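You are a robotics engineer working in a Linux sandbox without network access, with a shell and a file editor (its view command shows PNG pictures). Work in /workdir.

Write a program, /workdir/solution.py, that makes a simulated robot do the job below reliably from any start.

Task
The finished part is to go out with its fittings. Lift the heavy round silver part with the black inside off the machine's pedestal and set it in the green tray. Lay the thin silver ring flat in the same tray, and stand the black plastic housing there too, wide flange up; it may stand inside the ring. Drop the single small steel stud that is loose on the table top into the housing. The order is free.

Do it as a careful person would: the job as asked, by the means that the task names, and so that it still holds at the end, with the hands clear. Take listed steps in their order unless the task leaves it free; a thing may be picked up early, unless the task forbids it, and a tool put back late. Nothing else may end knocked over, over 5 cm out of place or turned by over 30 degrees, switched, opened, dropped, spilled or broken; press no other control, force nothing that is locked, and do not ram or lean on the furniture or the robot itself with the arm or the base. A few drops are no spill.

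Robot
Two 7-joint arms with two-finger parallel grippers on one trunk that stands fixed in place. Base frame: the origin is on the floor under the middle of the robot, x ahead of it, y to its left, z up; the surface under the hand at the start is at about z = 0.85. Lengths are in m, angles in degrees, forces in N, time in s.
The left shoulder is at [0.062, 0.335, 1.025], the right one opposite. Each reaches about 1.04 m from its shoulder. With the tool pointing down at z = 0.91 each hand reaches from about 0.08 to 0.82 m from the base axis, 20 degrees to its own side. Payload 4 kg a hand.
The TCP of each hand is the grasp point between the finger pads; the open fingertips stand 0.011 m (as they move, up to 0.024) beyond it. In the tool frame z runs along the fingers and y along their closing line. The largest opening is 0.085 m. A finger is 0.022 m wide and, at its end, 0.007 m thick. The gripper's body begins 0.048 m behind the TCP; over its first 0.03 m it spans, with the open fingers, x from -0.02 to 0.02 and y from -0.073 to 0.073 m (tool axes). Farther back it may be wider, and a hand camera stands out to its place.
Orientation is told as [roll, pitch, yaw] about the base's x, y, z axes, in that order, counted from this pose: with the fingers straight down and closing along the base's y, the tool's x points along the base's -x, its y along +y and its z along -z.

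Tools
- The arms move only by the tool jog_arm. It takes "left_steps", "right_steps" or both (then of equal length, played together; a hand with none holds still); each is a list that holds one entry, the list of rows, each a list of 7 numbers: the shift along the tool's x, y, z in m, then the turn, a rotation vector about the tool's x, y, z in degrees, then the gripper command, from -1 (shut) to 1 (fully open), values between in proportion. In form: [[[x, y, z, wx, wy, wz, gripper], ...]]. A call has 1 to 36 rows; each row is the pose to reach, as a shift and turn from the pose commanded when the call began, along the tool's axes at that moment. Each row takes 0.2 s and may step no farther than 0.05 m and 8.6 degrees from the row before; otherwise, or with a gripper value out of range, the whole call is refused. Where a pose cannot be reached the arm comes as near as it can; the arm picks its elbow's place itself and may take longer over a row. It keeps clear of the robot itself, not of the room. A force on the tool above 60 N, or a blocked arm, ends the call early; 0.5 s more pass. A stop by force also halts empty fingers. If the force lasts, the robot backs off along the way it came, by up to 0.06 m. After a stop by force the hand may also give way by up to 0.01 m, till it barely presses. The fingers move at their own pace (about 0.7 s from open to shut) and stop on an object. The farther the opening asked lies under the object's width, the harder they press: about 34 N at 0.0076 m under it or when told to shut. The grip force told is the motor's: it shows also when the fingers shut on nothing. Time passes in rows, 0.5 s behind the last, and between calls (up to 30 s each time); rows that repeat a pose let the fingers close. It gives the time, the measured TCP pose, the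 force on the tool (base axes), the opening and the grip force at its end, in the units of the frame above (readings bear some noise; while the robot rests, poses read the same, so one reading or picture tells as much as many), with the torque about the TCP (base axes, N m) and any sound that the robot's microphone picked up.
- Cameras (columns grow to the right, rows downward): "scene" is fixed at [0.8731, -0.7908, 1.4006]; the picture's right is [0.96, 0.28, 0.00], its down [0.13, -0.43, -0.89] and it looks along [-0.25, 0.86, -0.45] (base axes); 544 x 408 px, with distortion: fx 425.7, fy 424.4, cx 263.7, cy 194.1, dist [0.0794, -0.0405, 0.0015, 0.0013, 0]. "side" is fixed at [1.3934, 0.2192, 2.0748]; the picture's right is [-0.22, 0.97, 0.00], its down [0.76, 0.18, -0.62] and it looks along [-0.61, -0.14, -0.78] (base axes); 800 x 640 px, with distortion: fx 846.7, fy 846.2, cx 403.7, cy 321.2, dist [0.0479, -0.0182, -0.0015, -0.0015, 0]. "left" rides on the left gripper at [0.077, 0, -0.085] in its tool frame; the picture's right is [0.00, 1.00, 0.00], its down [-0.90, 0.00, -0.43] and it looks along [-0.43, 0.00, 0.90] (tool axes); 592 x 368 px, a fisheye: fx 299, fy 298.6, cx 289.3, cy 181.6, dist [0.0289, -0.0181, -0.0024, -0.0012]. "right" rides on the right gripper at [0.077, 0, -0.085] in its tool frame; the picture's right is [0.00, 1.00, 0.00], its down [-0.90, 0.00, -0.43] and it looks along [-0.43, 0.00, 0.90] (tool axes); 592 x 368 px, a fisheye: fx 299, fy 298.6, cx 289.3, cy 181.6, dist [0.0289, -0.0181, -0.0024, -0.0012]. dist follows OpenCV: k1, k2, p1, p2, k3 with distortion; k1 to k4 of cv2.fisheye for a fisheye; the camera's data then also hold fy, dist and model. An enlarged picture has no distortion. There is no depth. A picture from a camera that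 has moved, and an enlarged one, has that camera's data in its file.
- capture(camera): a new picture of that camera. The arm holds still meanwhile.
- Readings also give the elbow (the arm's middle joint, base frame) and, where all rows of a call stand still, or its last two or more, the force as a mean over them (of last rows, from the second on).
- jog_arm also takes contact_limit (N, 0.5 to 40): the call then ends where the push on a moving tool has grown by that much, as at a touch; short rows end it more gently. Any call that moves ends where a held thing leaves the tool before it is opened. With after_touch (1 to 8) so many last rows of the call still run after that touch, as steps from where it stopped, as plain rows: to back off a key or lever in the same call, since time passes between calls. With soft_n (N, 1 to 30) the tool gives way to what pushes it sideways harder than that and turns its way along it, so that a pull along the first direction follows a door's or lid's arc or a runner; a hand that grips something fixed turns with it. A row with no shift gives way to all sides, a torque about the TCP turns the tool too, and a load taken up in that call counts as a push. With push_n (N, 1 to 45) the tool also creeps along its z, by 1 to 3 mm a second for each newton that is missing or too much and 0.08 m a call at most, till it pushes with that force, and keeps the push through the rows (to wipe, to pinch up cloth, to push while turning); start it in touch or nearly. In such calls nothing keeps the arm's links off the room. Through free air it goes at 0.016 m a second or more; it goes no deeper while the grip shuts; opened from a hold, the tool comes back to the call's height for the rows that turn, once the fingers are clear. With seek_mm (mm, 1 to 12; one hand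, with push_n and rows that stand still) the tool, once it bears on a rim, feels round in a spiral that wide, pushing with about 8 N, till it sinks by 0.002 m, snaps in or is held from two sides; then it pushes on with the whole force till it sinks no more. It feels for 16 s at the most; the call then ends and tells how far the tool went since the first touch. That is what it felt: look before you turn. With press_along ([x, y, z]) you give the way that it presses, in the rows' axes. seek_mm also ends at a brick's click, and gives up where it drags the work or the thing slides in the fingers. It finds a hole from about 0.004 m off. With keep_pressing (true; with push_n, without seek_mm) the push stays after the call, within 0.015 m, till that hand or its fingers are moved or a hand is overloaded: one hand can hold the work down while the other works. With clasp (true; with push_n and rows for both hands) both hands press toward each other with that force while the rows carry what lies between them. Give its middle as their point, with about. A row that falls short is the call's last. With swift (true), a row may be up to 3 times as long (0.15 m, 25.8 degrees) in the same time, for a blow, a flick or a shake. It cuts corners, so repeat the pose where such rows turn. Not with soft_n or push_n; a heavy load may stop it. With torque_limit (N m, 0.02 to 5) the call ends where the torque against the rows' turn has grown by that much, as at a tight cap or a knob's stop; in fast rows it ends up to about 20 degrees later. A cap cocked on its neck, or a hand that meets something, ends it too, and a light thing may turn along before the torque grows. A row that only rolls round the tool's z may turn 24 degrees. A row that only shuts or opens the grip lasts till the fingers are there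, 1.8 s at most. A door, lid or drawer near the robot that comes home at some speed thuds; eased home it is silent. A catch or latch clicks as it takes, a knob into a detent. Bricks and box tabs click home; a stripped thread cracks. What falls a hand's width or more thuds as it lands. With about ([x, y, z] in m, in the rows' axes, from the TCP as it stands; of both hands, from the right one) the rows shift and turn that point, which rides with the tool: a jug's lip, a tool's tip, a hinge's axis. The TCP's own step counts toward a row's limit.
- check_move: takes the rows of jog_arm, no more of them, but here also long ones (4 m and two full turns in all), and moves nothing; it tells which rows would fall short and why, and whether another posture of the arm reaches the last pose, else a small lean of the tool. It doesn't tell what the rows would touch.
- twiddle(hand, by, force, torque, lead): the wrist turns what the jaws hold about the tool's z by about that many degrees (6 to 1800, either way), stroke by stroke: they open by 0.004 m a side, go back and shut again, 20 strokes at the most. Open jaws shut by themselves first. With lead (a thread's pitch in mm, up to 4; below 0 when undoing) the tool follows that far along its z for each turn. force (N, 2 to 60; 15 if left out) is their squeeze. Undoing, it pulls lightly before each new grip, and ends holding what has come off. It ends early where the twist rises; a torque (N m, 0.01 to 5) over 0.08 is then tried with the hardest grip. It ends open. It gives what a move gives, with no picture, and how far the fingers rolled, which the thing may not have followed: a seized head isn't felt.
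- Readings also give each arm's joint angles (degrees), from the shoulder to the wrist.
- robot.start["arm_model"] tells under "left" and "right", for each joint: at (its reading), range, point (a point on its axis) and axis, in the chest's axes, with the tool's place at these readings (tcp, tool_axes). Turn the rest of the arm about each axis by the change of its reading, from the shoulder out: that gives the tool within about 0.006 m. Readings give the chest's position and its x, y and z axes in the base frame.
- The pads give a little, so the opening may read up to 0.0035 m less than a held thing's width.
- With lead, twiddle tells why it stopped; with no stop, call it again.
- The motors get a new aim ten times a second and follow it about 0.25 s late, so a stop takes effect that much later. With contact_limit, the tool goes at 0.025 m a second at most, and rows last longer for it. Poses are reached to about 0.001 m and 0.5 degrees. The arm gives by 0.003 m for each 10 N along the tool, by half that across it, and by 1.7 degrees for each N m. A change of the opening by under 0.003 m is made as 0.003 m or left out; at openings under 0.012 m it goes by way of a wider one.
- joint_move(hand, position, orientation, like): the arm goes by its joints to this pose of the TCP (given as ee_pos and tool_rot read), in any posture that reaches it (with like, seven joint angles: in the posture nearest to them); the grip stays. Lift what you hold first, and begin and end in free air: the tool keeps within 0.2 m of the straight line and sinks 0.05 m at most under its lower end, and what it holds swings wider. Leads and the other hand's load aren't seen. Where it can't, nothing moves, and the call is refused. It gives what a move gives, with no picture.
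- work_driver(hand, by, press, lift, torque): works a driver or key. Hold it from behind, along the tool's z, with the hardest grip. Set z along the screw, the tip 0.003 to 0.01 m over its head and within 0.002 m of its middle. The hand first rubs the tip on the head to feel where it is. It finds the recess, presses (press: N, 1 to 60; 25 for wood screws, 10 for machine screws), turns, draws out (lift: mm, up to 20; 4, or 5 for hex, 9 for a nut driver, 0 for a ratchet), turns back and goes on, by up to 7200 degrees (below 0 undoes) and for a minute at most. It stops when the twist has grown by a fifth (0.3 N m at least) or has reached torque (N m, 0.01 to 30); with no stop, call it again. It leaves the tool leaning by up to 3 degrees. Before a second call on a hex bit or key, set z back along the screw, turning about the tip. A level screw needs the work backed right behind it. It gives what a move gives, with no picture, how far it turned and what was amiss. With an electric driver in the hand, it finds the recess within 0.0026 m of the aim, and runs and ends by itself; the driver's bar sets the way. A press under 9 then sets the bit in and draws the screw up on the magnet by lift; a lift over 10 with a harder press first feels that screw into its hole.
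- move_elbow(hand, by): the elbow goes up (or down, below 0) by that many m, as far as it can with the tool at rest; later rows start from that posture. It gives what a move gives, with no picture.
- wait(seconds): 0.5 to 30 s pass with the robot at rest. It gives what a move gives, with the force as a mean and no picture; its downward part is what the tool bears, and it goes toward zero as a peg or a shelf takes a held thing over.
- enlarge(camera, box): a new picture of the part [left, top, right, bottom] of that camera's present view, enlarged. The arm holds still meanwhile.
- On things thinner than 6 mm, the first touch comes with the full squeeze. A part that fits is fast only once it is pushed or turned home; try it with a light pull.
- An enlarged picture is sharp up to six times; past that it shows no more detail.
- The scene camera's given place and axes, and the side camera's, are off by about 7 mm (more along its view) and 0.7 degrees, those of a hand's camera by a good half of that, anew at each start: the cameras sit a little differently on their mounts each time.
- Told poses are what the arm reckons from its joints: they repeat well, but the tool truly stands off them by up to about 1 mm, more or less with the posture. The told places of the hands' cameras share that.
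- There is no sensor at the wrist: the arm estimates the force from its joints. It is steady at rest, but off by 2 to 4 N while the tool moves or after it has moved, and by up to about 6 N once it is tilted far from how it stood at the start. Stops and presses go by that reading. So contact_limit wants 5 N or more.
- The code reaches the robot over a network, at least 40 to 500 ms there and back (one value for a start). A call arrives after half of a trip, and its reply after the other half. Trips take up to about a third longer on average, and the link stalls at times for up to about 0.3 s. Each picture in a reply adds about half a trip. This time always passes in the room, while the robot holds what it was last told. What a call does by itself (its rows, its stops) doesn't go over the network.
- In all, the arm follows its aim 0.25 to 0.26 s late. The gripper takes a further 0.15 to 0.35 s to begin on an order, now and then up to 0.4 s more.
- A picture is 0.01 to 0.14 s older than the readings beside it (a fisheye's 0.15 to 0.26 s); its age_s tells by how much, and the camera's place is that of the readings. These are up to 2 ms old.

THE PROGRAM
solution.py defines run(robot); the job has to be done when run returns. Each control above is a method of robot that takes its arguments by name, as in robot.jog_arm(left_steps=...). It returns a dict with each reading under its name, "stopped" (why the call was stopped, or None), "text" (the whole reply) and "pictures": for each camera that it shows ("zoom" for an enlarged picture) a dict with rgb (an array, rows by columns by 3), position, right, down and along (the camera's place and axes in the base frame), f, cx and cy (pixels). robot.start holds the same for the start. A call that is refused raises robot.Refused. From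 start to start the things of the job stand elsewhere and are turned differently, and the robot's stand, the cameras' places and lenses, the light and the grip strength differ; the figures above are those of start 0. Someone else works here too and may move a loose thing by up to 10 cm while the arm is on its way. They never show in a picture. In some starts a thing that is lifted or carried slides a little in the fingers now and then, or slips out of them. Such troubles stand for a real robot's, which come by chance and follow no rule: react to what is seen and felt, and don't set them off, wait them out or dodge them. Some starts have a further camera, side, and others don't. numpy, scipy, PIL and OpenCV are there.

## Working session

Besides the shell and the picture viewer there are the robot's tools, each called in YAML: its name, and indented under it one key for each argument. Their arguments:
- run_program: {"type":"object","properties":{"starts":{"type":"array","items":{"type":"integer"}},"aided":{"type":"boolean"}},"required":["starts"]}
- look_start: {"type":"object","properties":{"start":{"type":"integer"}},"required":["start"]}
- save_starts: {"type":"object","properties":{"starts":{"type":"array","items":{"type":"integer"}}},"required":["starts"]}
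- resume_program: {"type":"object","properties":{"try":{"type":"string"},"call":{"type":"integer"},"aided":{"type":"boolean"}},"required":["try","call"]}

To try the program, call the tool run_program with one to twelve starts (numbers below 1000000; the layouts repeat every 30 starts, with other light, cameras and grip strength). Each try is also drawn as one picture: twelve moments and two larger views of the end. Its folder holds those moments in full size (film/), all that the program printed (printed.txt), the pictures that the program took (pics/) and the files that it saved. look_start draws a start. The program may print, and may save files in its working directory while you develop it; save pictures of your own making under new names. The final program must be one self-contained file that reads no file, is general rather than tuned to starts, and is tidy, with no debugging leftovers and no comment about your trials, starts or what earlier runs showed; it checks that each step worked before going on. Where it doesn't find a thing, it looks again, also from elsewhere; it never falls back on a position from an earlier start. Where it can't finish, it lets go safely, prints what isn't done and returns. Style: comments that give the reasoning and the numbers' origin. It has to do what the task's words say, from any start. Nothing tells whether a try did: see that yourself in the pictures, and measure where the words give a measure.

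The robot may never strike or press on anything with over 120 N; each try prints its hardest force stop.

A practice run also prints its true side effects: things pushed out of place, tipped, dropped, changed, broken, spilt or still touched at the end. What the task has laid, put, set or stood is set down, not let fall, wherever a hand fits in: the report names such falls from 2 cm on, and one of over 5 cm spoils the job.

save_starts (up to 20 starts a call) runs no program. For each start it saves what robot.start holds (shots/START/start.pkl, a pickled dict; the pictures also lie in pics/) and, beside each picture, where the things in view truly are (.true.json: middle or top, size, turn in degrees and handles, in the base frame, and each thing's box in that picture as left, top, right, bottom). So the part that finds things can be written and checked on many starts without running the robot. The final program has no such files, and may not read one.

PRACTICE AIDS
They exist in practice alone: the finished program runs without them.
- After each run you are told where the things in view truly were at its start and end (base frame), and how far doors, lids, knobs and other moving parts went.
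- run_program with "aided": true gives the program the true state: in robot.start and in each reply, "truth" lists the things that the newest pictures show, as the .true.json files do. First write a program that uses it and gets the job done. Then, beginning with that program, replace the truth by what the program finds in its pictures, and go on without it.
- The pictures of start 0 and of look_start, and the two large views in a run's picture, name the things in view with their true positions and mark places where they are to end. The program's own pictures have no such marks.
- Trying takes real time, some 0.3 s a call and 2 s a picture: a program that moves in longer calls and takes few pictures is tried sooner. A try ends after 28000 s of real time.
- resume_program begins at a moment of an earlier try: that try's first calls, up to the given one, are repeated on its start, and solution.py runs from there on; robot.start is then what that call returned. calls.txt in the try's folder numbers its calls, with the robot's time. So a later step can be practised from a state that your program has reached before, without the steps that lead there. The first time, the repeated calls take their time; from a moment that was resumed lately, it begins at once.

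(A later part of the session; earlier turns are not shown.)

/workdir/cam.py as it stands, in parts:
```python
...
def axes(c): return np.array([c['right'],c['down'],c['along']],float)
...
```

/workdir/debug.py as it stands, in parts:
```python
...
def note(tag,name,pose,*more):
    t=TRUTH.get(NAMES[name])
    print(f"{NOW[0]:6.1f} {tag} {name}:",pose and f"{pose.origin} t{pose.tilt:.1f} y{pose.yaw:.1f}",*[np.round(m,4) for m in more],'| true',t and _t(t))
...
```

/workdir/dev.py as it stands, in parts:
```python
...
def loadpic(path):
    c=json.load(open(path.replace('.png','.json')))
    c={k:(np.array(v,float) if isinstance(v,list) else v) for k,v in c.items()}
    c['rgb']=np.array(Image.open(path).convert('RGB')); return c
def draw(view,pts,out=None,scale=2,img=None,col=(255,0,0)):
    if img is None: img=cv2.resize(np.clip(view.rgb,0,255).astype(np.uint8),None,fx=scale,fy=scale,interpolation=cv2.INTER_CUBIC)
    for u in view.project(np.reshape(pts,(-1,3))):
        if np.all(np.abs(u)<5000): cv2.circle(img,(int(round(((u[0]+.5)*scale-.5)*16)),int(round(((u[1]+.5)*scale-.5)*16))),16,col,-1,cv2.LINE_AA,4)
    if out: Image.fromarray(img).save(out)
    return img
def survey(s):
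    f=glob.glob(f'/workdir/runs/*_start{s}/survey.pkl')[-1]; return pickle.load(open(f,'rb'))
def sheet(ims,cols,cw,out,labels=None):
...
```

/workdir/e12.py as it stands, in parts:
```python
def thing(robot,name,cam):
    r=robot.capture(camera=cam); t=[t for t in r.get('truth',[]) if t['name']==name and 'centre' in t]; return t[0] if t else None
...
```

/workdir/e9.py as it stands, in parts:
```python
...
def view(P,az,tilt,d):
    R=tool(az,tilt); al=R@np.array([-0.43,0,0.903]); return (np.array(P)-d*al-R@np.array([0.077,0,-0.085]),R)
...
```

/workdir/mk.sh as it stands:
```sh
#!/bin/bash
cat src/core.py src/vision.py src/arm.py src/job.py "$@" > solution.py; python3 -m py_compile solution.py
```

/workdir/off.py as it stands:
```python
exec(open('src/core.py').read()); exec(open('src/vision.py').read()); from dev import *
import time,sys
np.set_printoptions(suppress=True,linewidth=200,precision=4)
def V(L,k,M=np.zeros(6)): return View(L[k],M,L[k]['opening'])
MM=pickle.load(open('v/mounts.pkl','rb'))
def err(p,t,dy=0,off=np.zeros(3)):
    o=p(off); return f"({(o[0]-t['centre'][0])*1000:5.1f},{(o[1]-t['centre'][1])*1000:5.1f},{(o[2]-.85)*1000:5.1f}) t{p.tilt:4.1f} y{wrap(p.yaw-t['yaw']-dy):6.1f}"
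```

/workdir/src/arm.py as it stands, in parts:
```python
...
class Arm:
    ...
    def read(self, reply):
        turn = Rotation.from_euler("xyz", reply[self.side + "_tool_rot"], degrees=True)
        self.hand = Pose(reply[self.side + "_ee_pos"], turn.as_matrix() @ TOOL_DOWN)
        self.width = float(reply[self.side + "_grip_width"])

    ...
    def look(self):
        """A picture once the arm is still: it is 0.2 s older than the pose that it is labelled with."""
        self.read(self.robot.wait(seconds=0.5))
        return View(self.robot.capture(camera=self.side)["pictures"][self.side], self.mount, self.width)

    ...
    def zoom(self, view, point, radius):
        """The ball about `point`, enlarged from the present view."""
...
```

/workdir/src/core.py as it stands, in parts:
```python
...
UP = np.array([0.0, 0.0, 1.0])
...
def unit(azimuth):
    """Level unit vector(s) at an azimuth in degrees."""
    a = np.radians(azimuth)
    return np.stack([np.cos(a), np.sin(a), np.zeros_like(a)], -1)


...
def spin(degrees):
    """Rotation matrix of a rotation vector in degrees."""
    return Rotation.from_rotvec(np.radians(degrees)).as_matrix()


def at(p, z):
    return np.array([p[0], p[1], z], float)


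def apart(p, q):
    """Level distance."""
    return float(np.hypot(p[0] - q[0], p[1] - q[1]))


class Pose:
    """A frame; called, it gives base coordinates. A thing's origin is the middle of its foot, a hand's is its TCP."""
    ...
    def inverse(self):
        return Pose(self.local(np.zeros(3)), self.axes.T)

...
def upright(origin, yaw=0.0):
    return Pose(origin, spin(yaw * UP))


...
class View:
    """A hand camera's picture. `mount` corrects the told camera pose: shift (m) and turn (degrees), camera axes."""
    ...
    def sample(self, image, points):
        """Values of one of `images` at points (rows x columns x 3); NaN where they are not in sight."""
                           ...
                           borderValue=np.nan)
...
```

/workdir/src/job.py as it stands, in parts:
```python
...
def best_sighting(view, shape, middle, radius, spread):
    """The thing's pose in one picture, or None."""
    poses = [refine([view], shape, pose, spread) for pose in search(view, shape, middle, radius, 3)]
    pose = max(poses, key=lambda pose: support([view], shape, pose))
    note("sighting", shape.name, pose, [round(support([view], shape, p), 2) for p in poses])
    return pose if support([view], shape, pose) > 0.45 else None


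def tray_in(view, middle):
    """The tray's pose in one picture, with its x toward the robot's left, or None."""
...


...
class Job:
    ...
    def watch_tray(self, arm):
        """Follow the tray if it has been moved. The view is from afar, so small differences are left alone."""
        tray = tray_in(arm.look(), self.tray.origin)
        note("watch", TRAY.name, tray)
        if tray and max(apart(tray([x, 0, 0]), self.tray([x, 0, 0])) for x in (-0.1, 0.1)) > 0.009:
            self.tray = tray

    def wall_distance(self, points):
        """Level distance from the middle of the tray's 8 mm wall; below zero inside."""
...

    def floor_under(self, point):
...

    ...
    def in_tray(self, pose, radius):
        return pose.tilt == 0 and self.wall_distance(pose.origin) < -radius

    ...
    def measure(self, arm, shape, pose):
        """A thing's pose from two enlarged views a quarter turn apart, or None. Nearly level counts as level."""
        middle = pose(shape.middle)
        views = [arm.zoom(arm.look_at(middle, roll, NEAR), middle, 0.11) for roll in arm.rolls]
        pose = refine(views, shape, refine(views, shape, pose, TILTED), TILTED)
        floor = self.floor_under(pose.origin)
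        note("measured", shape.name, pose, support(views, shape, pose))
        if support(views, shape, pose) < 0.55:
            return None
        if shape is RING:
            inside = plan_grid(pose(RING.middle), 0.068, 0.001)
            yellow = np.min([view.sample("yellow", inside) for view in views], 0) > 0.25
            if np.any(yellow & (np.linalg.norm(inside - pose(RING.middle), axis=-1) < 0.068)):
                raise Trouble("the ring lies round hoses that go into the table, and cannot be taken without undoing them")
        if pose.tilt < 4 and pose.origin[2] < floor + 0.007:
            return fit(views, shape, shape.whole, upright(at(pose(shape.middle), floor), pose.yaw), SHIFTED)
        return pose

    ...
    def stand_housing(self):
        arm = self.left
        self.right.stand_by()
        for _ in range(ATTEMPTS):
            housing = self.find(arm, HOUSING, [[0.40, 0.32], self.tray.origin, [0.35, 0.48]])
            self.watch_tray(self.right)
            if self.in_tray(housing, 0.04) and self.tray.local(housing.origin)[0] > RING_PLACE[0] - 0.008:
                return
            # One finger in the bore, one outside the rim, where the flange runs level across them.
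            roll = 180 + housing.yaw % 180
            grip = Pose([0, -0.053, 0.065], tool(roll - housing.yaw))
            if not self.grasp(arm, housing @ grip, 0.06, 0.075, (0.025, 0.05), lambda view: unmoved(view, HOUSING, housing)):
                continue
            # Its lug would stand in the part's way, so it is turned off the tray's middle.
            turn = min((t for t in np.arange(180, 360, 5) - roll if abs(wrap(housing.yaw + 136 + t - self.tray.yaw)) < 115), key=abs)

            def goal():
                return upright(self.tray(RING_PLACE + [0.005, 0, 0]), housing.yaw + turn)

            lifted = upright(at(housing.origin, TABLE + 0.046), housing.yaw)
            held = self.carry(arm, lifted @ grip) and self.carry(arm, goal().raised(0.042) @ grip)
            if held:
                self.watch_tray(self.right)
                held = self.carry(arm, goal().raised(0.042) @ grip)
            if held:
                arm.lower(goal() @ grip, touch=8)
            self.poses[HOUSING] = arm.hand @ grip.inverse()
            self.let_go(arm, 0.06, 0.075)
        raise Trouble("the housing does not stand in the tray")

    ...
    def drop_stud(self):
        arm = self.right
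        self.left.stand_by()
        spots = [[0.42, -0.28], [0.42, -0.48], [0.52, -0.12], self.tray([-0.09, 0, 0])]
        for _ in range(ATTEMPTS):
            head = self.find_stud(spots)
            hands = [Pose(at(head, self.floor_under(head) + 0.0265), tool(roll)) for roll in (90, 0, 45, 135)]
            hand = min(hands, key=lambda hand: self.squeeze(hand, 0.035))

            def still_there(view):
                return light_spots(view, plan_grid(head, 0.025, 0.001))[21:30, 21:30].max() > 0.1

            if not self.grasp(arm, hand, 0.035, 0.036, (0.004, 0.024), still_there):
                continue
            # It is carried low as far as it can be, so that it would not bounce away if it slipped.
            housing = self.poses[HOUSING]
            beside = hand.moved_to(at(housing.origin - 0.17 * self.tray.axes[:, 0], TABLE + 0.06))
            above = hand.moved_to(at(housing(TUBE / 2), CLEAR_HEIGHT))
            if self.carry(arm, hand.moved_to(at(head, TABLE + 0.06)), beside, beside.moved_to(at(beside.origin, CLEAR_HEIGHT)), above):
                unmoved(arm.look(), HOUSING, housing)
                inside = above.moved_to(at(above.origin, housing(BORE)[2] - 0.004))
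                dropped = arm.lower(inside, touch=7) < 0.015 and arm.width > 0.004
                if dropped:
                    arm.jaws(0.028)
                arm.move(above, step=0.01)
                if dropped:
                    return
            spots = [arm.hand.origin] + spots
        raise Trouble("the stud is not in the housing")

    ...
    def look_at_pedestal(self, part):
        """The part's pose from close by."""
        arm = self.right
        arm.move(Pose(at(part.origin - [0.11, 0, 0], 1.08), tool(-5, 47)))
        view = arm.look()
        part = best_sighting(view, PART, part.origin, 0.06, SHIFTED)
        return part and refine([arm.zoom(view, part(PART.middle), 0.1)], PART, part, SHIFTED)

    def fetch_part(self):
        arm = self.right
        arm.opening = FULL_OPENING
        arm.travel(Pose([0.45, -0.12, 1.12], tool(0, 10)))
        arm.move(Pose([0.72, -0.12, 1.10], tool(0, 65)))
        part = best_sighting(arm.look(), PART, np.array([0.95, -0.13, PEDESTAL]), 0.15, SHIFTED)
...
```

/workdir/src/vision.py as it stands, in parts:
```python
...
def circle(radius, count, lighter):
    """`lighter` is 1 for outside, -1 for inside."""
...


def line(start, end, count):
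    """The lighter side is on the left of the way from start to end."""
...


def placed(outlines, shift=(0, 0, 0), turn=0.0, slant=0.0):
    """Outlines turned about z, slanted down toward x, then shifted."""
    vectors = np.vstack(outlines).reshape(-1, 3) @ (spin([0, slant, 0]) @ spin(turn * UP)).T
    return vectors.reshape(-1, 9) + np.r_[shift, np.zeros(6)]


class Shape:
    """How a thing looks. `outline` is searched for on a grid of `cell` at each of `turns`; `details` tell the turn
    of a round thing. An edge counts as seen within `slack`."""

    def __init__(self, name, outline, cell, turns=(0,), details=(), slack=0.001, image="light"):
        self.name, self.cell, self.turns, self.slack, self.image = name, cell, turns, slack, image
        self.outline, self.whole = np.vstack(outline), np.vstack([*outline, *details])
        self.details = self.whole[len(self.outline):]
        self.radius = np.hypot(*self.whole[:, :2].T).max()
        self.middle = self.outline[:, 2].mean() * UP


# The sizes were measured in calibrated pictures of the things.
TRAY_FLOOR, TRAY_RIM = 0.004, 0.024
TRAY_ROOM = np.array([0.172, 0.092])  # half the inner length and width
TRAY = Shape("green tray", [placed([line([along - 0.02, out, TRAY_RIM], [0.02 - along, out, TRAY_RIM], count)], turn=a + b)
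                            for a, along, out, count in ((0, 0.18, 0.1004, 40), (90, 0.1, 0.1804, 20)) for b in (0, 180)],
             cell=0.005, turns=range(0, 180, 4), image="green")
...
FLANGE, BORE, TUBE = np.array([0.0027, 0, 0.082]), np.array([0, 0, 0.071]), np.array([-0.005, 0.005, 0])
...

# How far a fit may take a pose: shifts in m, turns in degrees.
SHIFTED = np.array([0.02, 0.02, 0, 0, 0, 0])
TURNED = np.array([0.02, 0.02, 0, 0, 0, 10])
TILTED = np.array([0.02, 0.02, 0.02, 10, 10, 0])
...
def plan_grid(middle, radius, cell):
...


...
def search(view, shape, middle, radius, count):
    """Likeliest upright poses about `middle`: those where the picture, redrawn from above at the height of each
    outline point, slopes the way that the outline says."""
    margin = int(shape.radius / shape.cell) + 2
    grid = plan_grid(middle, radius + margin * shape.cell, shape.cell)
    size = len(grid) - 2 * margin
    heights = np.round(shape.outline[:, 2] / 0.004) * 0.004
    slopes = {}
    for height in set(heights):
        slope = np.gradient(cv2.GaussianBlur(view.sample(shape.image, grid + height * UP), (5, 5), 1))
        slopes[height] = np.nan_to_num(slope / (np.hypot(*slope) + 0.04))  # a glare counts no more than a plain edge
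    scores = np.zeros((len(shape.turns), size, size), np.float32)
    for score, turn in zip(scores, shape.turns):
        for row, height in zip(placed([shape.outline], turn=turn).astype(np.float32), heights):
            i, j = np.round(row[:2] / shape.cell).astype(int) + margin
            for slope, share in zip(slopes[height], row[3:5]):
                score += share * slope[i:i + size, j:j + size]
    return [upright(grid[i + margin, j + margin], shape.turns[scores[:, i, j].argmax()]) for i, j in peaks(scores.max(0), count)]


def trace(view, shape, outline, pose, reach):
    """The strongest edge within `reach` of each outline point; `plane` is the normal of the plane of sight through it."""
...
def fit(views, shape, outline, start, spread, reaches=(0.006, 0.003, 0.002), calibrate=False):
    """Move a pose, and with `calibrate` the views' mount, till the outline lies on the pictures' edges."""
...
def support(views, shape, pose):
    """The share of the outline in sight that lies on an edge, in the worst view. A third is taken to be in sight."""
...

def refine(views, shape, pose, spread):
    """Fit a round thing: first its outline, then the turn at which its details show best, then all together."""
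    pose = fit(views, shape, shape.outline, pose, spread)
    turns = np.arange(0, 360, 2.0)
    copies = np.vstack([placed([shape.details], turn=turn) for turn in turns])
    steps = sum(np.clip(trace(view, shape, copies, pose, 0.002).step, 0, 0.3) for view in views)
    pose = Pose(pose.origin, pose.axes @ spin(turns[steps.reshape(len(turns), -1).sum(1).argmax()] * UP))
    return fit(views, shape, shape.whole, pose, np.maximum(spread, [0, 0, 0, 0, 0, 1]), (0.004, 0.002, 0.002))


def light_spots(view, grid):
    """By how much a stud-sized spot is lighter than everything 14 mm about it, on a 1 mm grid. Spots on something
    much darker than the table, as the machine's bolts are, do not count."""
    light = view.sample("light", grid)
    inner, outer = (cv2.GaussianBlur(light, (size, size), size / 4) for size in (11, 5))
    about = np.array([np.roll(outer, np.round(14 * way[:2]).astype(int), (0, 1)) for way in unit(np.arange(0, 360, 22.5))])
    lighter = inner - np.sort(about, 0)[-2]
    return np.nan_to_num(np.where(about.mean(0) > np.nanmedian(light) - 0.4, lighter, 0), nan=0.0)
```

View /workdir/v/m.png

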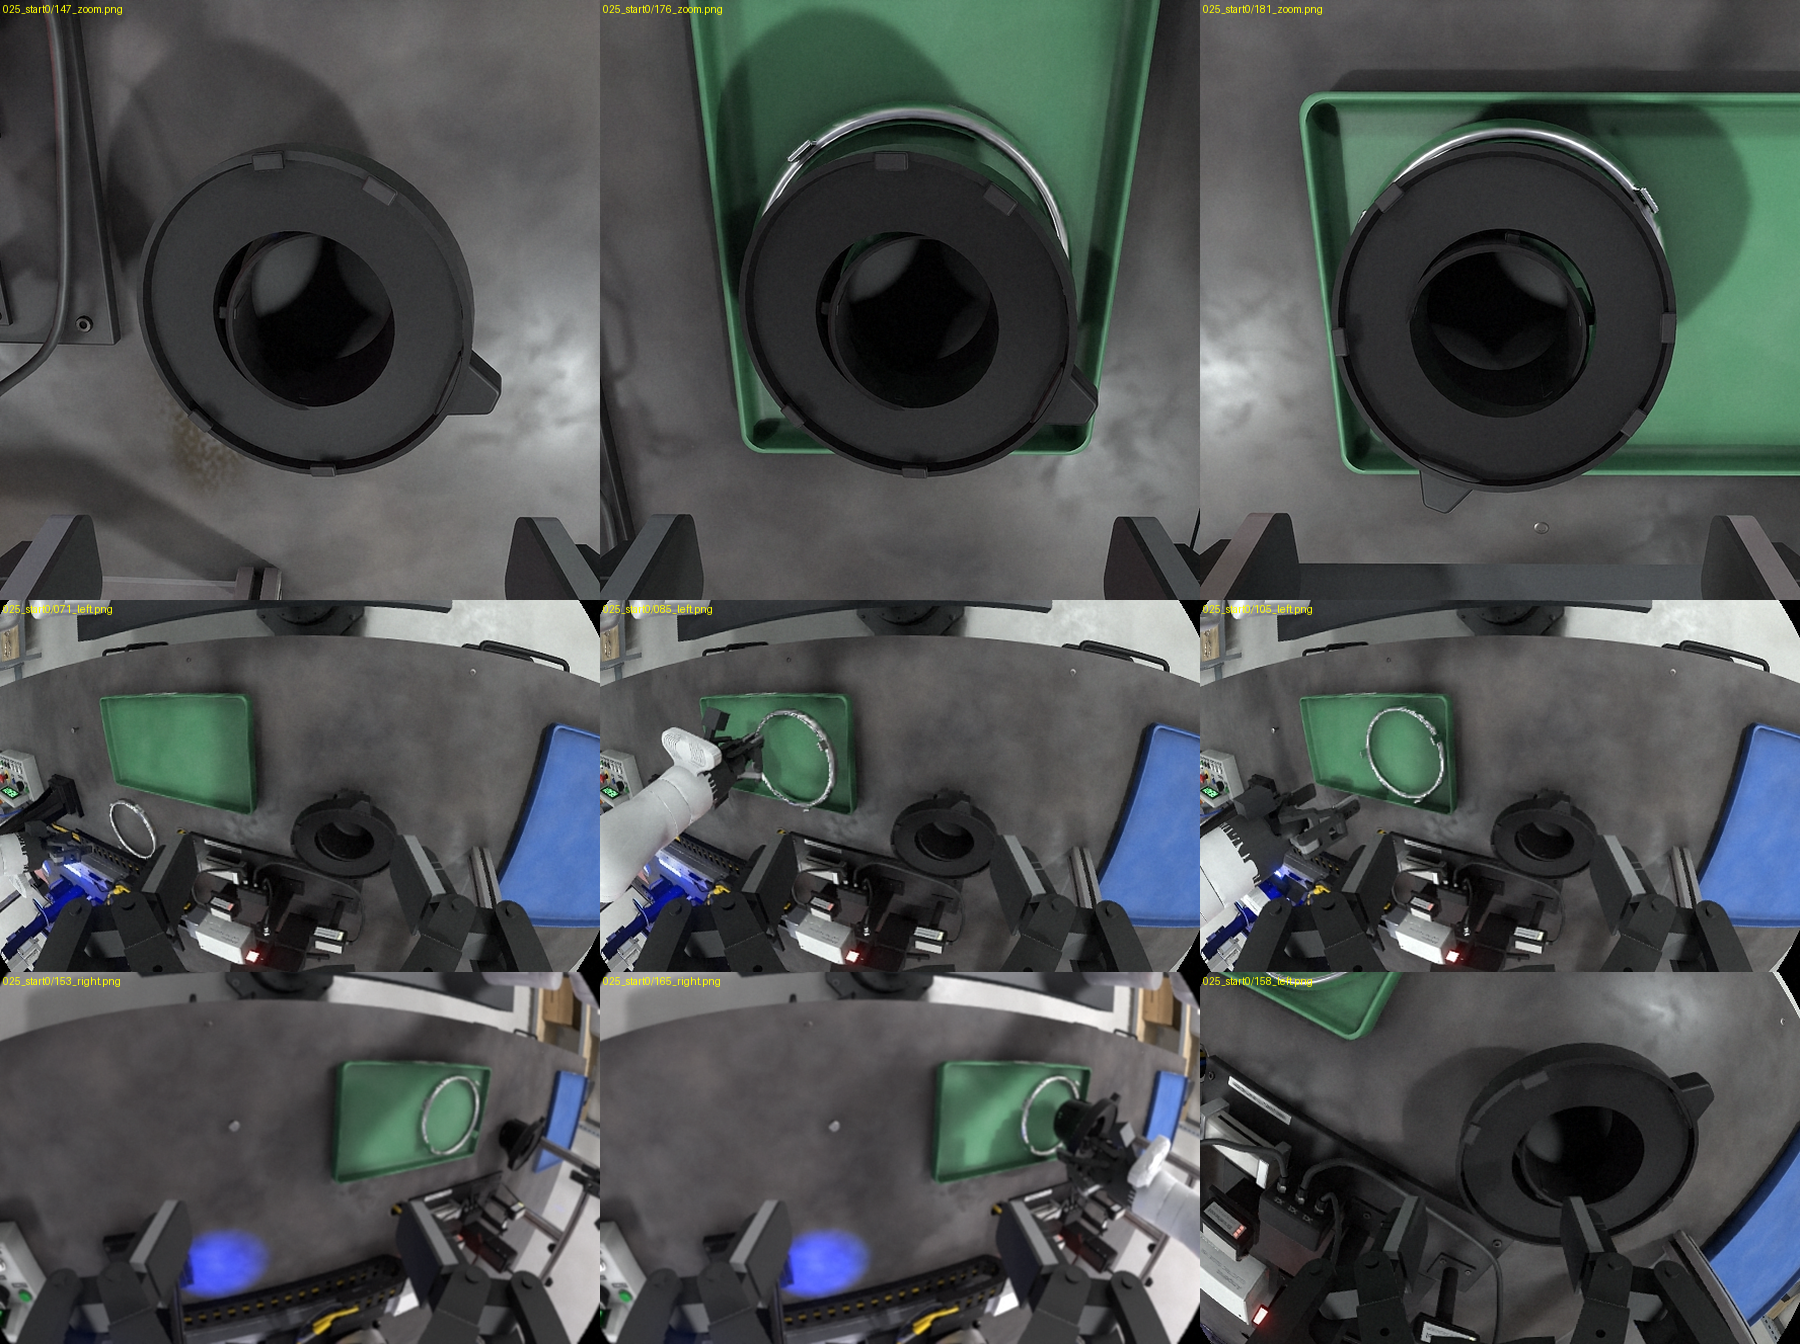

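```bash
cd /workdir && python3 - <<'EOF'
p='src/vision.py'; s=open(p).read()
old=s[s.index('class Shape:'):s.index('# The sizes were measured')]
new='''class Shape:
    """How a thing looks. `outline` is searched for on a grid of `cell` at each of `turns`; `details` tell the turn
    of a round thing. Both are given in the frame `face`, which stands at `middle` and slants down toward x.
    An edge counts as seen within `slack`."""

    def __init__(self, name, middle, outline, cell, details=(), slant=0.0, turns=(0,), slack=0.002, image="light"):
        self.name, self.cell, self.turns, self.slack, self.image = name, cell, turns, slack, image
        self.middle = np.array(middle, float)
        self.face = Pose(middle, spin([0, slant, 0]))
        self.outline, self.whole = placed(outline, self.face), placed([*outline, *details], self.face)
        self.details = self.whole[len(self.outline):]
        self.radius = np.hypot(*self.whole[:, :2].T).max()


'''
s=s.replace(old,new)
old=s[s.index('def placed('):s.index('class Shape:')]
new='''def placed(outlines, pose):
    """Outlines that are given in the frame `pose`, joined into one."""
    return (np.vstack(outlines).reshape(-1, 3) @ pose.axes.T).reshape(-1, 9) + np.r_[pose.origin, np.zeros(6)]


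def turned(yaw):
    return upright(np.zeros(3), yaw)


'''
s=s.replace(old,new)
old=s[s.index('TRAY = Shape('):s.index('# How far a fit may take')]
new='''TRAY = Shape("green tray", TRAY_RIM * UP, cell=0.005, turns=range(0, 180, 4), slack=0.001, image="green",
             outline=[placed([line([along, out, 0], [-along, out, 0], count)], turned(yaw + half))
                      for yaw, along, out, count in ((0, 0.16, 0.1004, 40), (90, 0.08, 0.1804, 20)) for half in (0, 180)])

# The ring: the inner edge of its shiny bead, and the sides of its three upright tabs.
RING_TABS = np.array([28.0, 141.0, -128.5])
TAB = [line([0.080, -0.0065, 0.009], [0.0825, -0.0065, 0.014], 4), line([0.0825, 0.0065, 0.014], [0.080, 0.0065, 0.009], 4)]
RING = Shape("ring", 0.016 * UP, [circle(0.0745, 72, 1)], cell=0.002, details=[placed(TAB, turned(tab)) for tab in RING_TABS])

# The housing: the rim of its slanting flange, the bore 11 mm deeper, and the lug on the rim. The tube that it stands
# on is 7 mm off the bore.
LUG_SIDE, TUBE = 136, np.array([-0.005, 0.005, 0])
LUG = [line([0.074, 0.0118, 0], [0.085, 0.0067, 0], 6), line([0.087, 0.004, 0], [0.087, -0.004, 0], 4),
       line([0.085, -0.0067, 0], [0.074, -0.0118, 0], 6)]
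HOUSING = Shape("housing", [0.0027, 0, 0.082], [circle(0.071, 48, 1), placed([circle(0.0408, 48, 1)], upright(-0.0113 * UP))],
                cell=0.0025, details=[placed(LUG, turned(LUG_SIDE))], slant=14.5, turns=range(0, 360, 30))

# The part: the bright cap on its hub, the inside of its rim, and six brass inserts, one between each two spokes.
PART = Shape("round part", 0.0507 * UP, [circle(0.0075, 36, -1), placed([circle(0.065, 36, 1)], upright(0.0093 * UP))],
             cell=0.0015, slack=0.0015,
             details=[placed([circle(0.0027, 8, -1)], upright(0.0626 * unit(a) - 0.0027 * UP)) for a in range(0, 360, 60)])

'''
s=s.replace(old,new)
s=s.replace("zip(placed([shape.outline], turn=turn).astype","zip(placed([shape.outline], turned(turn)).astype")
old=s[s.index('def refine('):s.index('def light_spots(')]
new='''def refine(views, shape, pose, spread):
    """Fit a round thing: first its outline, then the turn at which its details show best, then all together."""
    pose = fit(views, shape, shape.outline, pose, spread)
    turns = [shape.face @ turned(yaw) @ shape.face.inverse() for yaw in range(0, 360, 2)]
    tilts = np.array([(pose @ turn).tilt for turn in turns])
    if tilts.min() < 4:  # a face that slants as on a standing thing tells the turn better than a faint detail does
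        turns = [turn for turn, tilt in zip(turns, tilts) if tilt < 5]
    copies = np.vstack([placed([shape.details], turn) for turn in turns])
    steps = sum(np.clip(trace(view, shape, copies, pose, 0.002).step, 0, 0.3) for view in views)
    pose = pose @ turns[steps.reshape(len(turns), -1).sum(1).argmax()]
    return fit(views, shape, shape.whole, pose, np.maximum(spread, [0, 0, 0, 0, 0, 1]), (0.004, 0.002, 0.002))


def best_fit(views, shape, starts, spread):
    """The best supported of the fits from several starts, and its support."""
    poses = [refine(views, shape, pose, spread) for pose in starts]
    return max(((pose, support(views, shape, pose)) for pose in poses), key=lambda pair: pair[1])


'''
s=s.replace(old,new)
open(p,'w').write(s)
EOF
cat > t17.py <<'EOF'
exec(open("off.py").read())
P='runs/025_start0/pics/'
M=np.array([0.001,0.0011,-0.0055,-0.3039,0.2006,0.6427])
def meas(vs,pose,floor):
    starts=[pose]+[upright(at(pose(HOUSING.middle),floor),t) for t in HOUSING.turns[::3]]
    p,su=best_fit(vs,HOUSING,starts,TILTED); p,su=best_fit(vs,HOUSING,[p],TILTED); return p,su
for w,a,b,c,y,fl in (('142','147','151',(0.488,0.345),-15,0.85),('172','176','181',(0.416,0.091),-20,.854),('184','188','193',(0.416,0.091),-20,.854),('196','200','204',(0.416,0.091),-20,.854),('225','229','233',(0.419,0.085),-43,.854),('264','268','272',(0.419,0.085),-43,.854),('292','296','300',(0.42,0.112),-1,.854)):
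    t=time.time(); T=dict(centre=c,yaw=y)
    v=View(loadpic(P+w+'_left.png'),M,0.085); p,su=best_fit([v],HOUSING,search(v,HOUSING,np.array([*c,0.85]),0.22,3),TILTED)
    o=f"{w} {err(p,T,44,TUBE)} {su:.2f}"
    vs=[View(loadpic(P+n+'_zoom.png'),M,0.085) for n in (a,b)]
    p,su=meas(vs,p,fl); print(o,'|',err(p,T,44,TUBE),round(su,2),round(time.time()-t,1))
for s in range(30,42):
    L,T=survey(s); T=T['plastic housing']; vs=[V(L,k,MM[s]['l']) for k in ('h0','h1_z','h2_z')]
    p,su=best_fit(vs[:1],HOUSING,search(vs[0],HOUSING,np.array([0.4,0.32,0.85]),0.22,3),TILTED)
    o=f"{s} {err(p,T,44,TUBE)} {su:.2f}"
    p,su=meas(vs[1:],p,0.85); print(o,'|',err(p,T,44,TUBE),round(su,2))
EOF
python3 t17.py
```

```text
142 (  4.8, -0.8, -2.6) t 5.3 y   2.3 0.89 | ( -3.3, -2.3,  0.3) t 2.0 y   3.2 0.9 0.9
172 ( -2.4, -5.5,  2.4) t 7.4 y -40.6 0.77 | ( -2.5, -2.6,  4.5) t 1.7 y   3.4 0.8 0.9
184 ( -0.7, -0.1, -0.9) t 0.2 y   5.3 0.78 | ( -2.8, -1.9,  4.4) t 1.4 y   3.2 0.84 0.9
196 ( -0.5, -5.5, -2.7) t 0.3 y   3.0 0.83 | ( -2.8, -1.6,  4.1) t 1.3 y   3.3 0.84 0.9
225 (  2.3,  5.5,  1.0) t 8.3 y  -6.8 0.80 | ( -0.3, 13.7,  4.5) t 2.6 y  20.2 0.88 1.1
264 ( -3.9,-26.0,  8.9) t20.8 y-139.7 0.84 | ( -4.1,  1.1,  3.8) t 2.6 y   1.0 0.79 1.3
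292 (  5.0,  6.5, -0.5) t 1.7 y -78.8 0.76 | ( -1.8, -2.6,  6.4) t 0.9 y   3.7 0.87 1.4
30 ( -4.6,  1.2, -6.3) t 4.1 y  11.9 0.78 | ( -4.2, -0.2, -2.6) t 1.8 y   1.4 0.81
31 (  1.6,  2.3, -0.6) t 1.0 y   0.9 0.96 | (  0.9,  2.3, -0.9) t 1.7 y   1.0 0.92
32 ( -1.0, -0.7, -4.7) t 2.6 y   8.1 0.81 | (  0.7,  0.9, -2.6) t 0.6 y   1.1 0.87
33 ( -0.5, -2.3, -1.6) t 1.7 y   0.8 0.94 | ( -1.9, -1.4, -1.1) t 0.8 y   1.3 0.86
34 (  1.6,  0.4,  0.5) t 0.7 y   1.4 0.88 | (  1.4,  3.1, -0.2) t 2.2 y   2.4 0.93
35 (  4.9,  0.3, -1.7) t 6.4 y  -1.5 0.90 | ( -3.6, -1.4, -2.8) t 2.0 y   0.8 0.78
36 ( -1.7, -1.4, -2.1) t 3.1 y   2.1 0.95 | (  3.3,  1.7, -0.1) t 2.7 y   2.3 0.92
37 (  4.5, -1.2,  2.0) t 3.9 y  -1.2 0.95 | (  2.8,  0.1, -2.0) t 2.5 y   0.4 0.92
38 ( -0.1,  0.1, -2.3) t 0.5 y   0.9 0.82 | ( -1.5,  0.1, -1.5) t 0.7 y   1.0 0.86
39 ( -0.8, -3.9, -1.4) t 4.0 y  -0.5 0.90 | (  2.3,  1.0, -0.9) t 2.5 y   1.2 0.91
40 ( -6.2,  0.7, -3.1) t 5.7 y   2.2 0.90 | ( -1.1,  2.6, -2.1) t 1.6 y   1.1 0.94
41 ( -2.4, -4.8, -2.0) t 4.8 y  -0.7 0.90 | ( -0.0,  4.4, -0.9) t 3.2 y   2.6 0.88
```

```bash
cd /workdir && python3 - <<'EOF'
p='src/job.py'; s=open(p).read()
s=s.replace('''    poses = [refine([view], shape, pose, spread) for pose in search(view, shape, middle, radius, 3)]
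    pose = max(poses, key=lambda pose: support([view], shape, pose))
    note("sighting", shape.name, pose, [round(support([view], shape, p), 2) for p in poses])
    return pose if support([view], shape, pose) > 0.45 else None
''','''    pose, share = best_fit([view], shape, search(view, shape, middle, radius, 3), spread)
    note("sighting", shape.name, pose, share)
    return pose if share > 0.5 else None
''')
s=s.replace('''        pose = refine(views, shape, refine(views, shape, pose, TILTED), TILTED)
        floor = self.floor_under(pose.origin)
        note("measured", shape.name, pose, support(views, shape, pose))
        if support(views, shape, pose) < 0.55:
            return None
''','''        starts = [pose] + [upright(at(middle, self.floor_under(middle)), yaw) for yaw in shape.turns[::3]]
        pose, share = best_fit(views, shape, [best_fit(views, shape, starts, TILTED)[0]], TILTED)
        floor = self.floor_under(pose.origin)
        note("measured", shape.name, pose, share)
        if share < 0.6:
            return None
''')
s=s.replace("if pose.tilt < 4 and pose.origin[2] < floor + 0.007:","if pose.tilt < 4.5 and pose.origin[2] < floor + 0.007:")
s=s.replace("return pose.tilt == 0 and","return pose.tilt < 0.1 and")
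s=s.replace("housing.yaw + 136 + t","housing.yaw + LUG_SIDE + t")
s=s.replace("housing(BORE)[2] - 0.004","housing.origin[2] + 0.067")
s=s.replace('''        tray = tray_in(arm.look(), self.tray.origin)
        note("watch", TRAY.name, tray)
        if tray and max(apart(tray([x, 0, 0]), self.tray([x, 0, 0])) for x in (-0.1, 0.1)) > 0.009:
            self.tray = tray
''','''        view = arm.look()
        grid = plan_grid(self.tray(TRAY.middle), 0.3, 0.002)
        stray = np.sum((view.sample("green", grid) > 0.25) & (self.wall_distance(grid) > 0.03))
        inside = np.nanmedian(view.sample("green", grid)[self.wall_distance(grid) < 0])
        tray = fit([view], TRAY, TRAY.whole, search(view, TRAY, self.tray.origin, 0.15, 1)[0], TURNED, (0.012, 0.006, 0.003))
        note("watch", TRAY.name, tray, stray, inside, support([view], TRAY, tray))
        if stray > 100:
            self.tray = upright(tray.origin, tray.yaw % 180)
''')
open(p,'w').write(s)
EOF
./mk.sh debug.py
```

```text
(no output)
```

run_program:
  starts: [0]
  aided: true

```text
start 0: the program ran to its end; ended at 303 s after 207 calls; force stops 0; side effects: none; picture: runs/026_start0/film.png
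truly, at the start (base frame, m): round part middle [0.93, -0.135, 0.992], turned -90.0 degrees; outfeed tray top [0.415, 0.0, 0.854], turned -90.0 degrees; bezel ring middle [0.635, -0.253, 0.865], turned 176.0 degrees; plastic housing middle [0.488, 0.345, 0.9], turned -15.0 degrees; spare stud middle [0.395, -0.335, 0.86], turned -17.0 degrees; outfeed tray middle [0.415, 0.0, 0.862], turned -90.0 degrees
truly, at the end (base frame, m): round part middle [0.93, -0.135, 0.992], turned -90.0 degrees; outfeed tray top [0.415, 0.0, 0.854], turned -90.0 degrees; bezel ring middle [0.419, 0.083, 0.869], turned -120.0 degrees; plastic housing middle [0.418, 0.09, 0.904], turned -21.0 degrees; spare stud middle [0.395, -0.335, 0.86], turned -17.0 degrees
truly, parts that move: first chain link turns from -4 (shut) to 46 (open) degrees: 1.5 at the start, 1.5 to 1.5 on the way, 1.5 at the end; second chain link turns from -4 (shut) to 46 (open) degrees: -1.7 at the start, -1.7 to -1.7 on the way, -1.7 at the end; third chain link turns from -4 (shut) to 46 (open) degrees: 44.4 at the start, 44.4 to 44.4 on the way, 44.4 at the end; eighth chain link turns from -4 (shut) to 46 (open) degrees: 0 at the start, 0 to 0 on the way, 0 at the end; ninth chain link turns from -4 (shut) to 46 (open) degrees: 0 at the start, 0 to 0 on the way, 0 at the end; fourth chain link turns from -4 (shut) to 46 (open) degrees: 45.6 at the start, 45.6 to 45.6 on the way, 45.6 at the end; seventh chain link turns from -4 (shut) to 46 (open) degrees: -0 at the start, -0 to -0 on the way, -0 at the end; tenth chain link turns from -4 (shut) to 46 (open) degrees: 0 at the start, 0 to 0 on the way, 0 at the end
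.4195 0.0838 0.854 ] t0.5 y-120.2 0.8542 | true [0.419,0.083,0.869] t0 y-120.0
 140.3 watch green tray: [0.4155 0.0061 0.85  ] t0.0 y90.0 0 0.3915 0.15 | true [0.415,0.000,0.862] t0 y-90.0
 154.8 sighting housing: [0.5204 0.366  0.8587] t31.8 y19.6 0.88 | true [0.488,0.345,0.900] t0 y-15.0
 164.0 measured housing: [0.4918 0.3403 0.8505] t2.3 y32.2 0.8929 | true [0.488,0.345,0.900] t0 y-15.0
 166.0 watch green tray: [0.4156 0.001  0.85  ] t0.0 y89.6 0 0.3247 0.4333 | true [0.415,0.000,0.862] t0 y-90.0
 173.3 unmoved housing: [0.4941 0.3439 0.85  ] t0.0 y32.2 0.87 0.0014 | true [0.488,0.345,0.900] t0 y-15.0
 179.6   #114 l [0.5215 0.2984 0.9168] [0.8, -0.1, 32.6] w0.042 g31.5 F[-0.9, 0.2, 2.6]   
 181.6   #115 l [0.5216 0.2988 0.9611] [-0.1, -0.2, 32.3] w0.04 g33.0 F[0.4, -0.2, -3.9]   
 185.8   #116 l [0.4428 0.0419 0.9603] [-0.2, -0.3, 30.3] w0.04 g33.7 F[0.1, 2.0, -1.2]   
 186.9 watch green tray: [ 0.4154 -0.0039  0.85  ] t0.0 y90.1 0 0.2673 0.0833 | true [0.415,0.000,0.862] t0 y-90.0
 190.1   #119 l [0.4433 0.042  0.9266] [0.3, -0.1, 30.6] w0.04 g33.0 F[-0.1, -1.7, -0.9] stopped in row 11 (left hand): the force on the tool changed by as much as was asked; the   
 199.6 sighting housing: [0.4271 0.0833 0.8543] t2.7 y-45.4 0.8036 | true [0.418,0.090,0.904] t0 y-21.0
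 208.4 measured housing: [0.4217 0.086  0.8536] t1.2 y25.9 0.8304 | true [0.418,0.090,0.904] t0 y-21.0
 210.5 watch green tray: [0.4159 0.001  0.85  ] t0.0 y89.6 0 0.2702 0.3667 | true [0.415,0.000,0.862] t0 y-90.0
 222.0 spot stud: [ 0.394 -0.334  0.862] t0.0 y0.0 0.3403 | true [0.395,-0.335,0.860] t0 y-17.0
 229.6 stud stud: [ 0.394 -0.334  0.862] t0.0 y0.0 0.365 | true [0.395,-0.335,0.860] t0 y-17.0
 237.9 spot stud: [ 0.394 -0.333  0.862] t0.0 y0.0 0.3513 | true [0.395,-0.335,0.860] t0 y-17.0
 245.5 stud stud: [ 0.394 -0.334  0.862] t0.0 y0.0 0.3678 | true [0.395,-0.335,0.860] t0 y-17.0
 253.8 spot stud: [ 0.393 -0.334  0.862] t0.0 y0.0 0.3073 | true [0.395,-0.335,0.860] t0 y-17.0
 261.4 stud stud: [ 0.394 -0.334  0.864] t0.0 y0.0 0.3689 | true [0.395,-0.335,0.860] t0 y-17.0
 269.8 spot stud: [ 0.395 -0.336  0.862] t0.0 y0.0 0.302 | true [0.395,-0.335,0.860] t0 y-17.0
 277.4 stud stud: [ 0.394 -0.334  0.862] t0.0 y0.0 0.3641 | true [0.395,-0.335,0.860] t0 y-17.0
 285.8 spot stud: [ 0.395 -0.335  0.862] t0.0 y0.0 0.4425 | true [0.395,-0.335,0.860] t0 y-17.0
 293.4 stud stud: [ 0.394 -0.334  0.862] t0.0 y0.0 0.37 | true [0.395,-0.335,0.860] t0 y-17.0
Not done: the stud is not in the housing
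```

```bash
cd /workdir; cut -c1-200 runs/026_start0/printed.txt | sed 's/stopped in row/ST/; s/the force on the tool changed by as much as was asked.*/touch/' | head -50
```

```text
  18.8 calibrated green tray: [0.415  0.0006 0.85  ] t0.0 y90.2 [ 0.0009  0.0007 -0.0057 -0.2584  0.2159  0.543 ] 0.9756 | true [0.415,0.000,0.862] t0 y-90.0
  43.3 calibrated green tray: [0.415  0.0011 0.85  ] t0.0 y89.9 [0.0002 0.0032 0.0022 0.0026 0.0814 0.2799] 1.0 | true [0.415,0.000,0.862] t0 y-90.0
  46.3 sighting ring: [ 0.634  -0.2506  0.8522] t2.6 y176.0 0.9688 | true [0.635,-0.253,0.865] t0 y176.0
  55.5 measured ring: [ 0.6337 -0.2519  0.8493] t1.2 y176.3 0.8646 | true [0.635,-0.253,0.865] t0 y176.0
  57.1 watch green tray: [0.4153 0.0061 0.85  ] t0.0 y90.3 0 0.4337 0.5333 | true [0.415,0.000,0.862] t0 y-90.0
  64.5 unmoved ring: [ 0.6332 -0.2513  0.85  ] t0.0 y176.3 0.83 0.0008 | true [0.635,-0.253,0.865] t0 y176.0
  68.7   #46 r [ 0.5585 -0.257   0.8773] [-11.4, 0.2, -85.8] w0.0067 g33.7 F[-0.7, 1.7, -0.8]   
  69.9   #47 r [ 0.5587 -0.2567  0.9131] [-11.5, 0.1, -85.9] w0.0067 g33.7 F[-0.9, 1.5, -4.2]   
  71.3   #48 r [ 0.5206 -0.2711  0.9132] [-9.6, 0.5, -71.2] w0.0 g27.5 F[0.3, 1.4, -1.1] ST 5 (right hand): the held thing left the tool; the commanded pose is now the  
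  81.1 sighting ring: [ 0.604  -0.2515  0.8507] t3.9 y-177.2 0.9583 | true [0.604,-0.253,0.865] t0 y-178.0
  91.0 measured ring: [ 0.6029 -0.252   0.8493] t1.6 y-177.5 0.9062 | true [0.604,-0.253,0.865] t0 y-178.0
  92.7 watch green tray: [0.4152 0.0061 0.85  ] t0.0 y90.2 0 0.4347 0.5333 | true [0.415,0.000,0.862] t0 y-90.0
 100.0 unmoved ring: [ 0.6019 -0.2516  0.85  ] t0.0 y-177.5 0.75 0.0012 | true [0.604,-0.253,0.865] t0 y-178.0
 104.1   #70 r [ 0.5294 -0.2657  0.8774] [-11.5, 0.1, -80.0] w0.0067 g33.7 F[-1.1, 0.1, 0.4]   
 105.4   #71 r [ 0.5294 -0.2652  0.9125] [-11.5, 0.0, -80.0] w0.0067 g33.9 F[-1.0, 0.2, -4.2]   
 113.9   #72 r [ 0.3904 -0.0596  0.9129] [-11.0, -0.1, -19.9] w0.0067 g33.6 F[0.9, -0.1, -4.6]   
 115.5   #73 r [0.3896 0.0133 0.9131] [-11.0, -0.1, -19.9] w0.0067 g34.1 F[-1.0, 0.4, -3.7]   
 116.6 watch green tray: [0.414 0.006 0.85 ] t0.0 y92.6 0 0.2351 0.1667 | true [0.415,0.000,0.862] t0 y-90.0
 119.0   #76 r [0.3899 0.0131 0.8814] [-11.0, 0.0, -19.9] w0.0067 g33.9 F[0.4, -0.4, -3.3]   
 129.5 sighting ring: [0.4204 0.0836 0.8577] t2.2 y-120.0 1.0 | true [0.419,0.083,0.869] t0 y-120.0
 138.6 measured ring: [0.4195 0.0838 0.854 ] t0.5 y-120.2 0.8542 | true [0.419,0.083,0.869] t0 y-120.0
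 140.3 watch green tray: [0.4155 0.0061 0.85  ] t0.0 y90.0 0 0.3915 0.15 | true [0.415,0.000,0.862] t0 y-90.0
 154.8 sighting housing: [0.5204 0.366  0.8587] t31.8 y19.6 0.88 | true [0.488,0.345,0.900] t0 y-15.0
 164.0 measured housing: [0.4918 0.3403 0.8505] t2.3 y32.2 0.8929 | true [0.488,0.345,0.900] t0 y-15.0
 166.0 watch green tray: [0.4156 0.001  0.85  ] t0.0 y89.6 0 0.3247 0.4333 | true [0.415,0.000,0.862] t0 y-90.0
 173.3 unmoved housing: [0.4941 0.3439 0.85  ] t0.0 y32.2 0.87 0.0014 | true [0.488,0.345,0.900] t0 y-15.0
 179.6   #114 l [0.5215 0.2984 0.9168] [0.8, -0.1, 32.6] w0.042 g31.5 F[-0.9, 0.2, 2.6]   
 181.6   #115 l [0.5216 0.2988 0.9611] [-0.1, -0.2, 32.3] w0.04 g33.0 F[0.4, -0.2, -3.9]   
 185.8   #116 l [0.4428 0.0419 0.9603] [-0.2, -0.3, 30.3] w0.04 g33.7 F[0.1, 2.0, -1.2]   
 186.9 watch green tray: [ 0.4154 -0.0039  0.85  ] t0.0 y90.1 0 0.2673 0.0833 | true [0.415,0.000,0.862] t0 y-90.0
 190.1   #119 l [0.4433 0.042  0.9266] [0.3, -0.1, 30.6] w0.04 g33.0 F[-0.1, -1.7, -0.9] ST 11 (left hand): touch
 199.6 sighting housing: [0.4271 0.0833 0.8543] t2.7 y-45.4 0.8036 | true [0.418,0.090,0.904] t0 y-21.0
 208.4 measured housing: [0.4217 0.086  0.8536] t1.2 y25.9 0.8304 | true [0.418,0.090,0.904] t0 y-21.0
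 210.5 watch green tray: [0.4159 0.001  0.85  ] t0.0 y89.6 0 0.2702 0.3667 | true [0.415,0.000,0.862] t0 y-90.0
 222.0 spot stud: [ 0.394 -0.334  0.862] t0.0 y0.0 0.3403 | true [0.395,-0.335,0.860] t0 y-17.0
 229.6 stud stud: [ 0.394 -0.334  0.862] t0.0 y0.0 0.365 | true [0.395,-0.335,0.860] t0 y-17.0
 237.9 spot stud: [ 0.394 -0.333  0.862] t0.0 y0.0 0.3513 | true [0.395,-0.335,0.860] t0 y-17.0
 245.5 stud stud: [ 0.394 -0.334  0.862] t0.0 y0.0 0.3678 | true [0.395,-0.335,0.860] t0 y-17.0
 253.8 spot stud: [ 0.393 -0.334  0.862] t0.0 y0.0 0.3073 | true [0.395,-0.335,0.860] t0 y-17.0
 261.4 stud stud: [ 0.394 -0.334  0.864] t0.0 y0.0 0.3689 | true [0.395,-0.335,0.860] t0 y-17.0
 269.8 spot stud: [ 0.395 -0.336  0.862] t0.0 y0.0 0.302 | true [0.395,-0.335,0.860] t0 y-17.0
 277.4 stud stud: [ 0.394 -0.334  0.862] t0.0 y0.0 0.3641 | true [0.395,-0.335,0.860] t0 y-17.0
 285.8 spot stud: [ 0.395 -0.335  0.862] t0.0 y0.0 0.4425 | true [0.395,-0.335,0.860] t0 y-17.0
 293.4 stud stud: [ 0.394 -0.334  0.862] t0.0 y0.0 0.37 | true [0.395,-0.335,0.860] t0 y-17.0
Not done: the stud is not in the housing
```

```bash
cd /workdir && P=runs/026_start0/pics; ls $P | grep png | tr '\n' ' ' | cut -c480-900; cat > t18.py <<'EOF'
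exec(open("off.py").read())
P='runs/026_start0/pics/'
M=np.array([0.0002,0.0032,0.0022,0.0026,0.0814,0.2799])
fs=sorted(glob.glob(P+'*_right.png'))[-4:]
ims=[]
for f in fs[-1:]:
    v=View(loadpic(f),M,0.035); head=np.array([0.394,-0.334,0.862])
    g=plan_grid(head,0.025,0.001); l=v.sample('light',g); print(f,np.isnan(l).mean(),light_spots(v,g).max())
    ims.append(draw(v,g[np.isnan(l)][::3],scale=2))
ims+= [np.array(Image.open(f).convert('RGB')) for f in sorted(glob.glob(P+'*zoom.png'))[-1:]]
sheet(ims,2,800,'v/m.png')
EOF
python3 t18.py
```

```text
m.png 129_left.png 130_zoom.png 132_right.png 137_left.png 144_right.png 151_left.png 155_left.png 156_zoom.png 159_left.png 160_zoom.png 162_right.png 168_right.png 171_right.png 172_zoom.png 176_right.png 177_zoom.png 180_right.png 183_right.png 187_right.png 188_zoom.png 191_right.png 192_zoom.png 195_right.png 199_right.png 202_right.png 203_zoom.png 206_right.png 207_zoom.png 210_right.png 214_right.png 217_right
runs/026_start0/pics/240_right.png 0.16993464052287582 0.08510828
```

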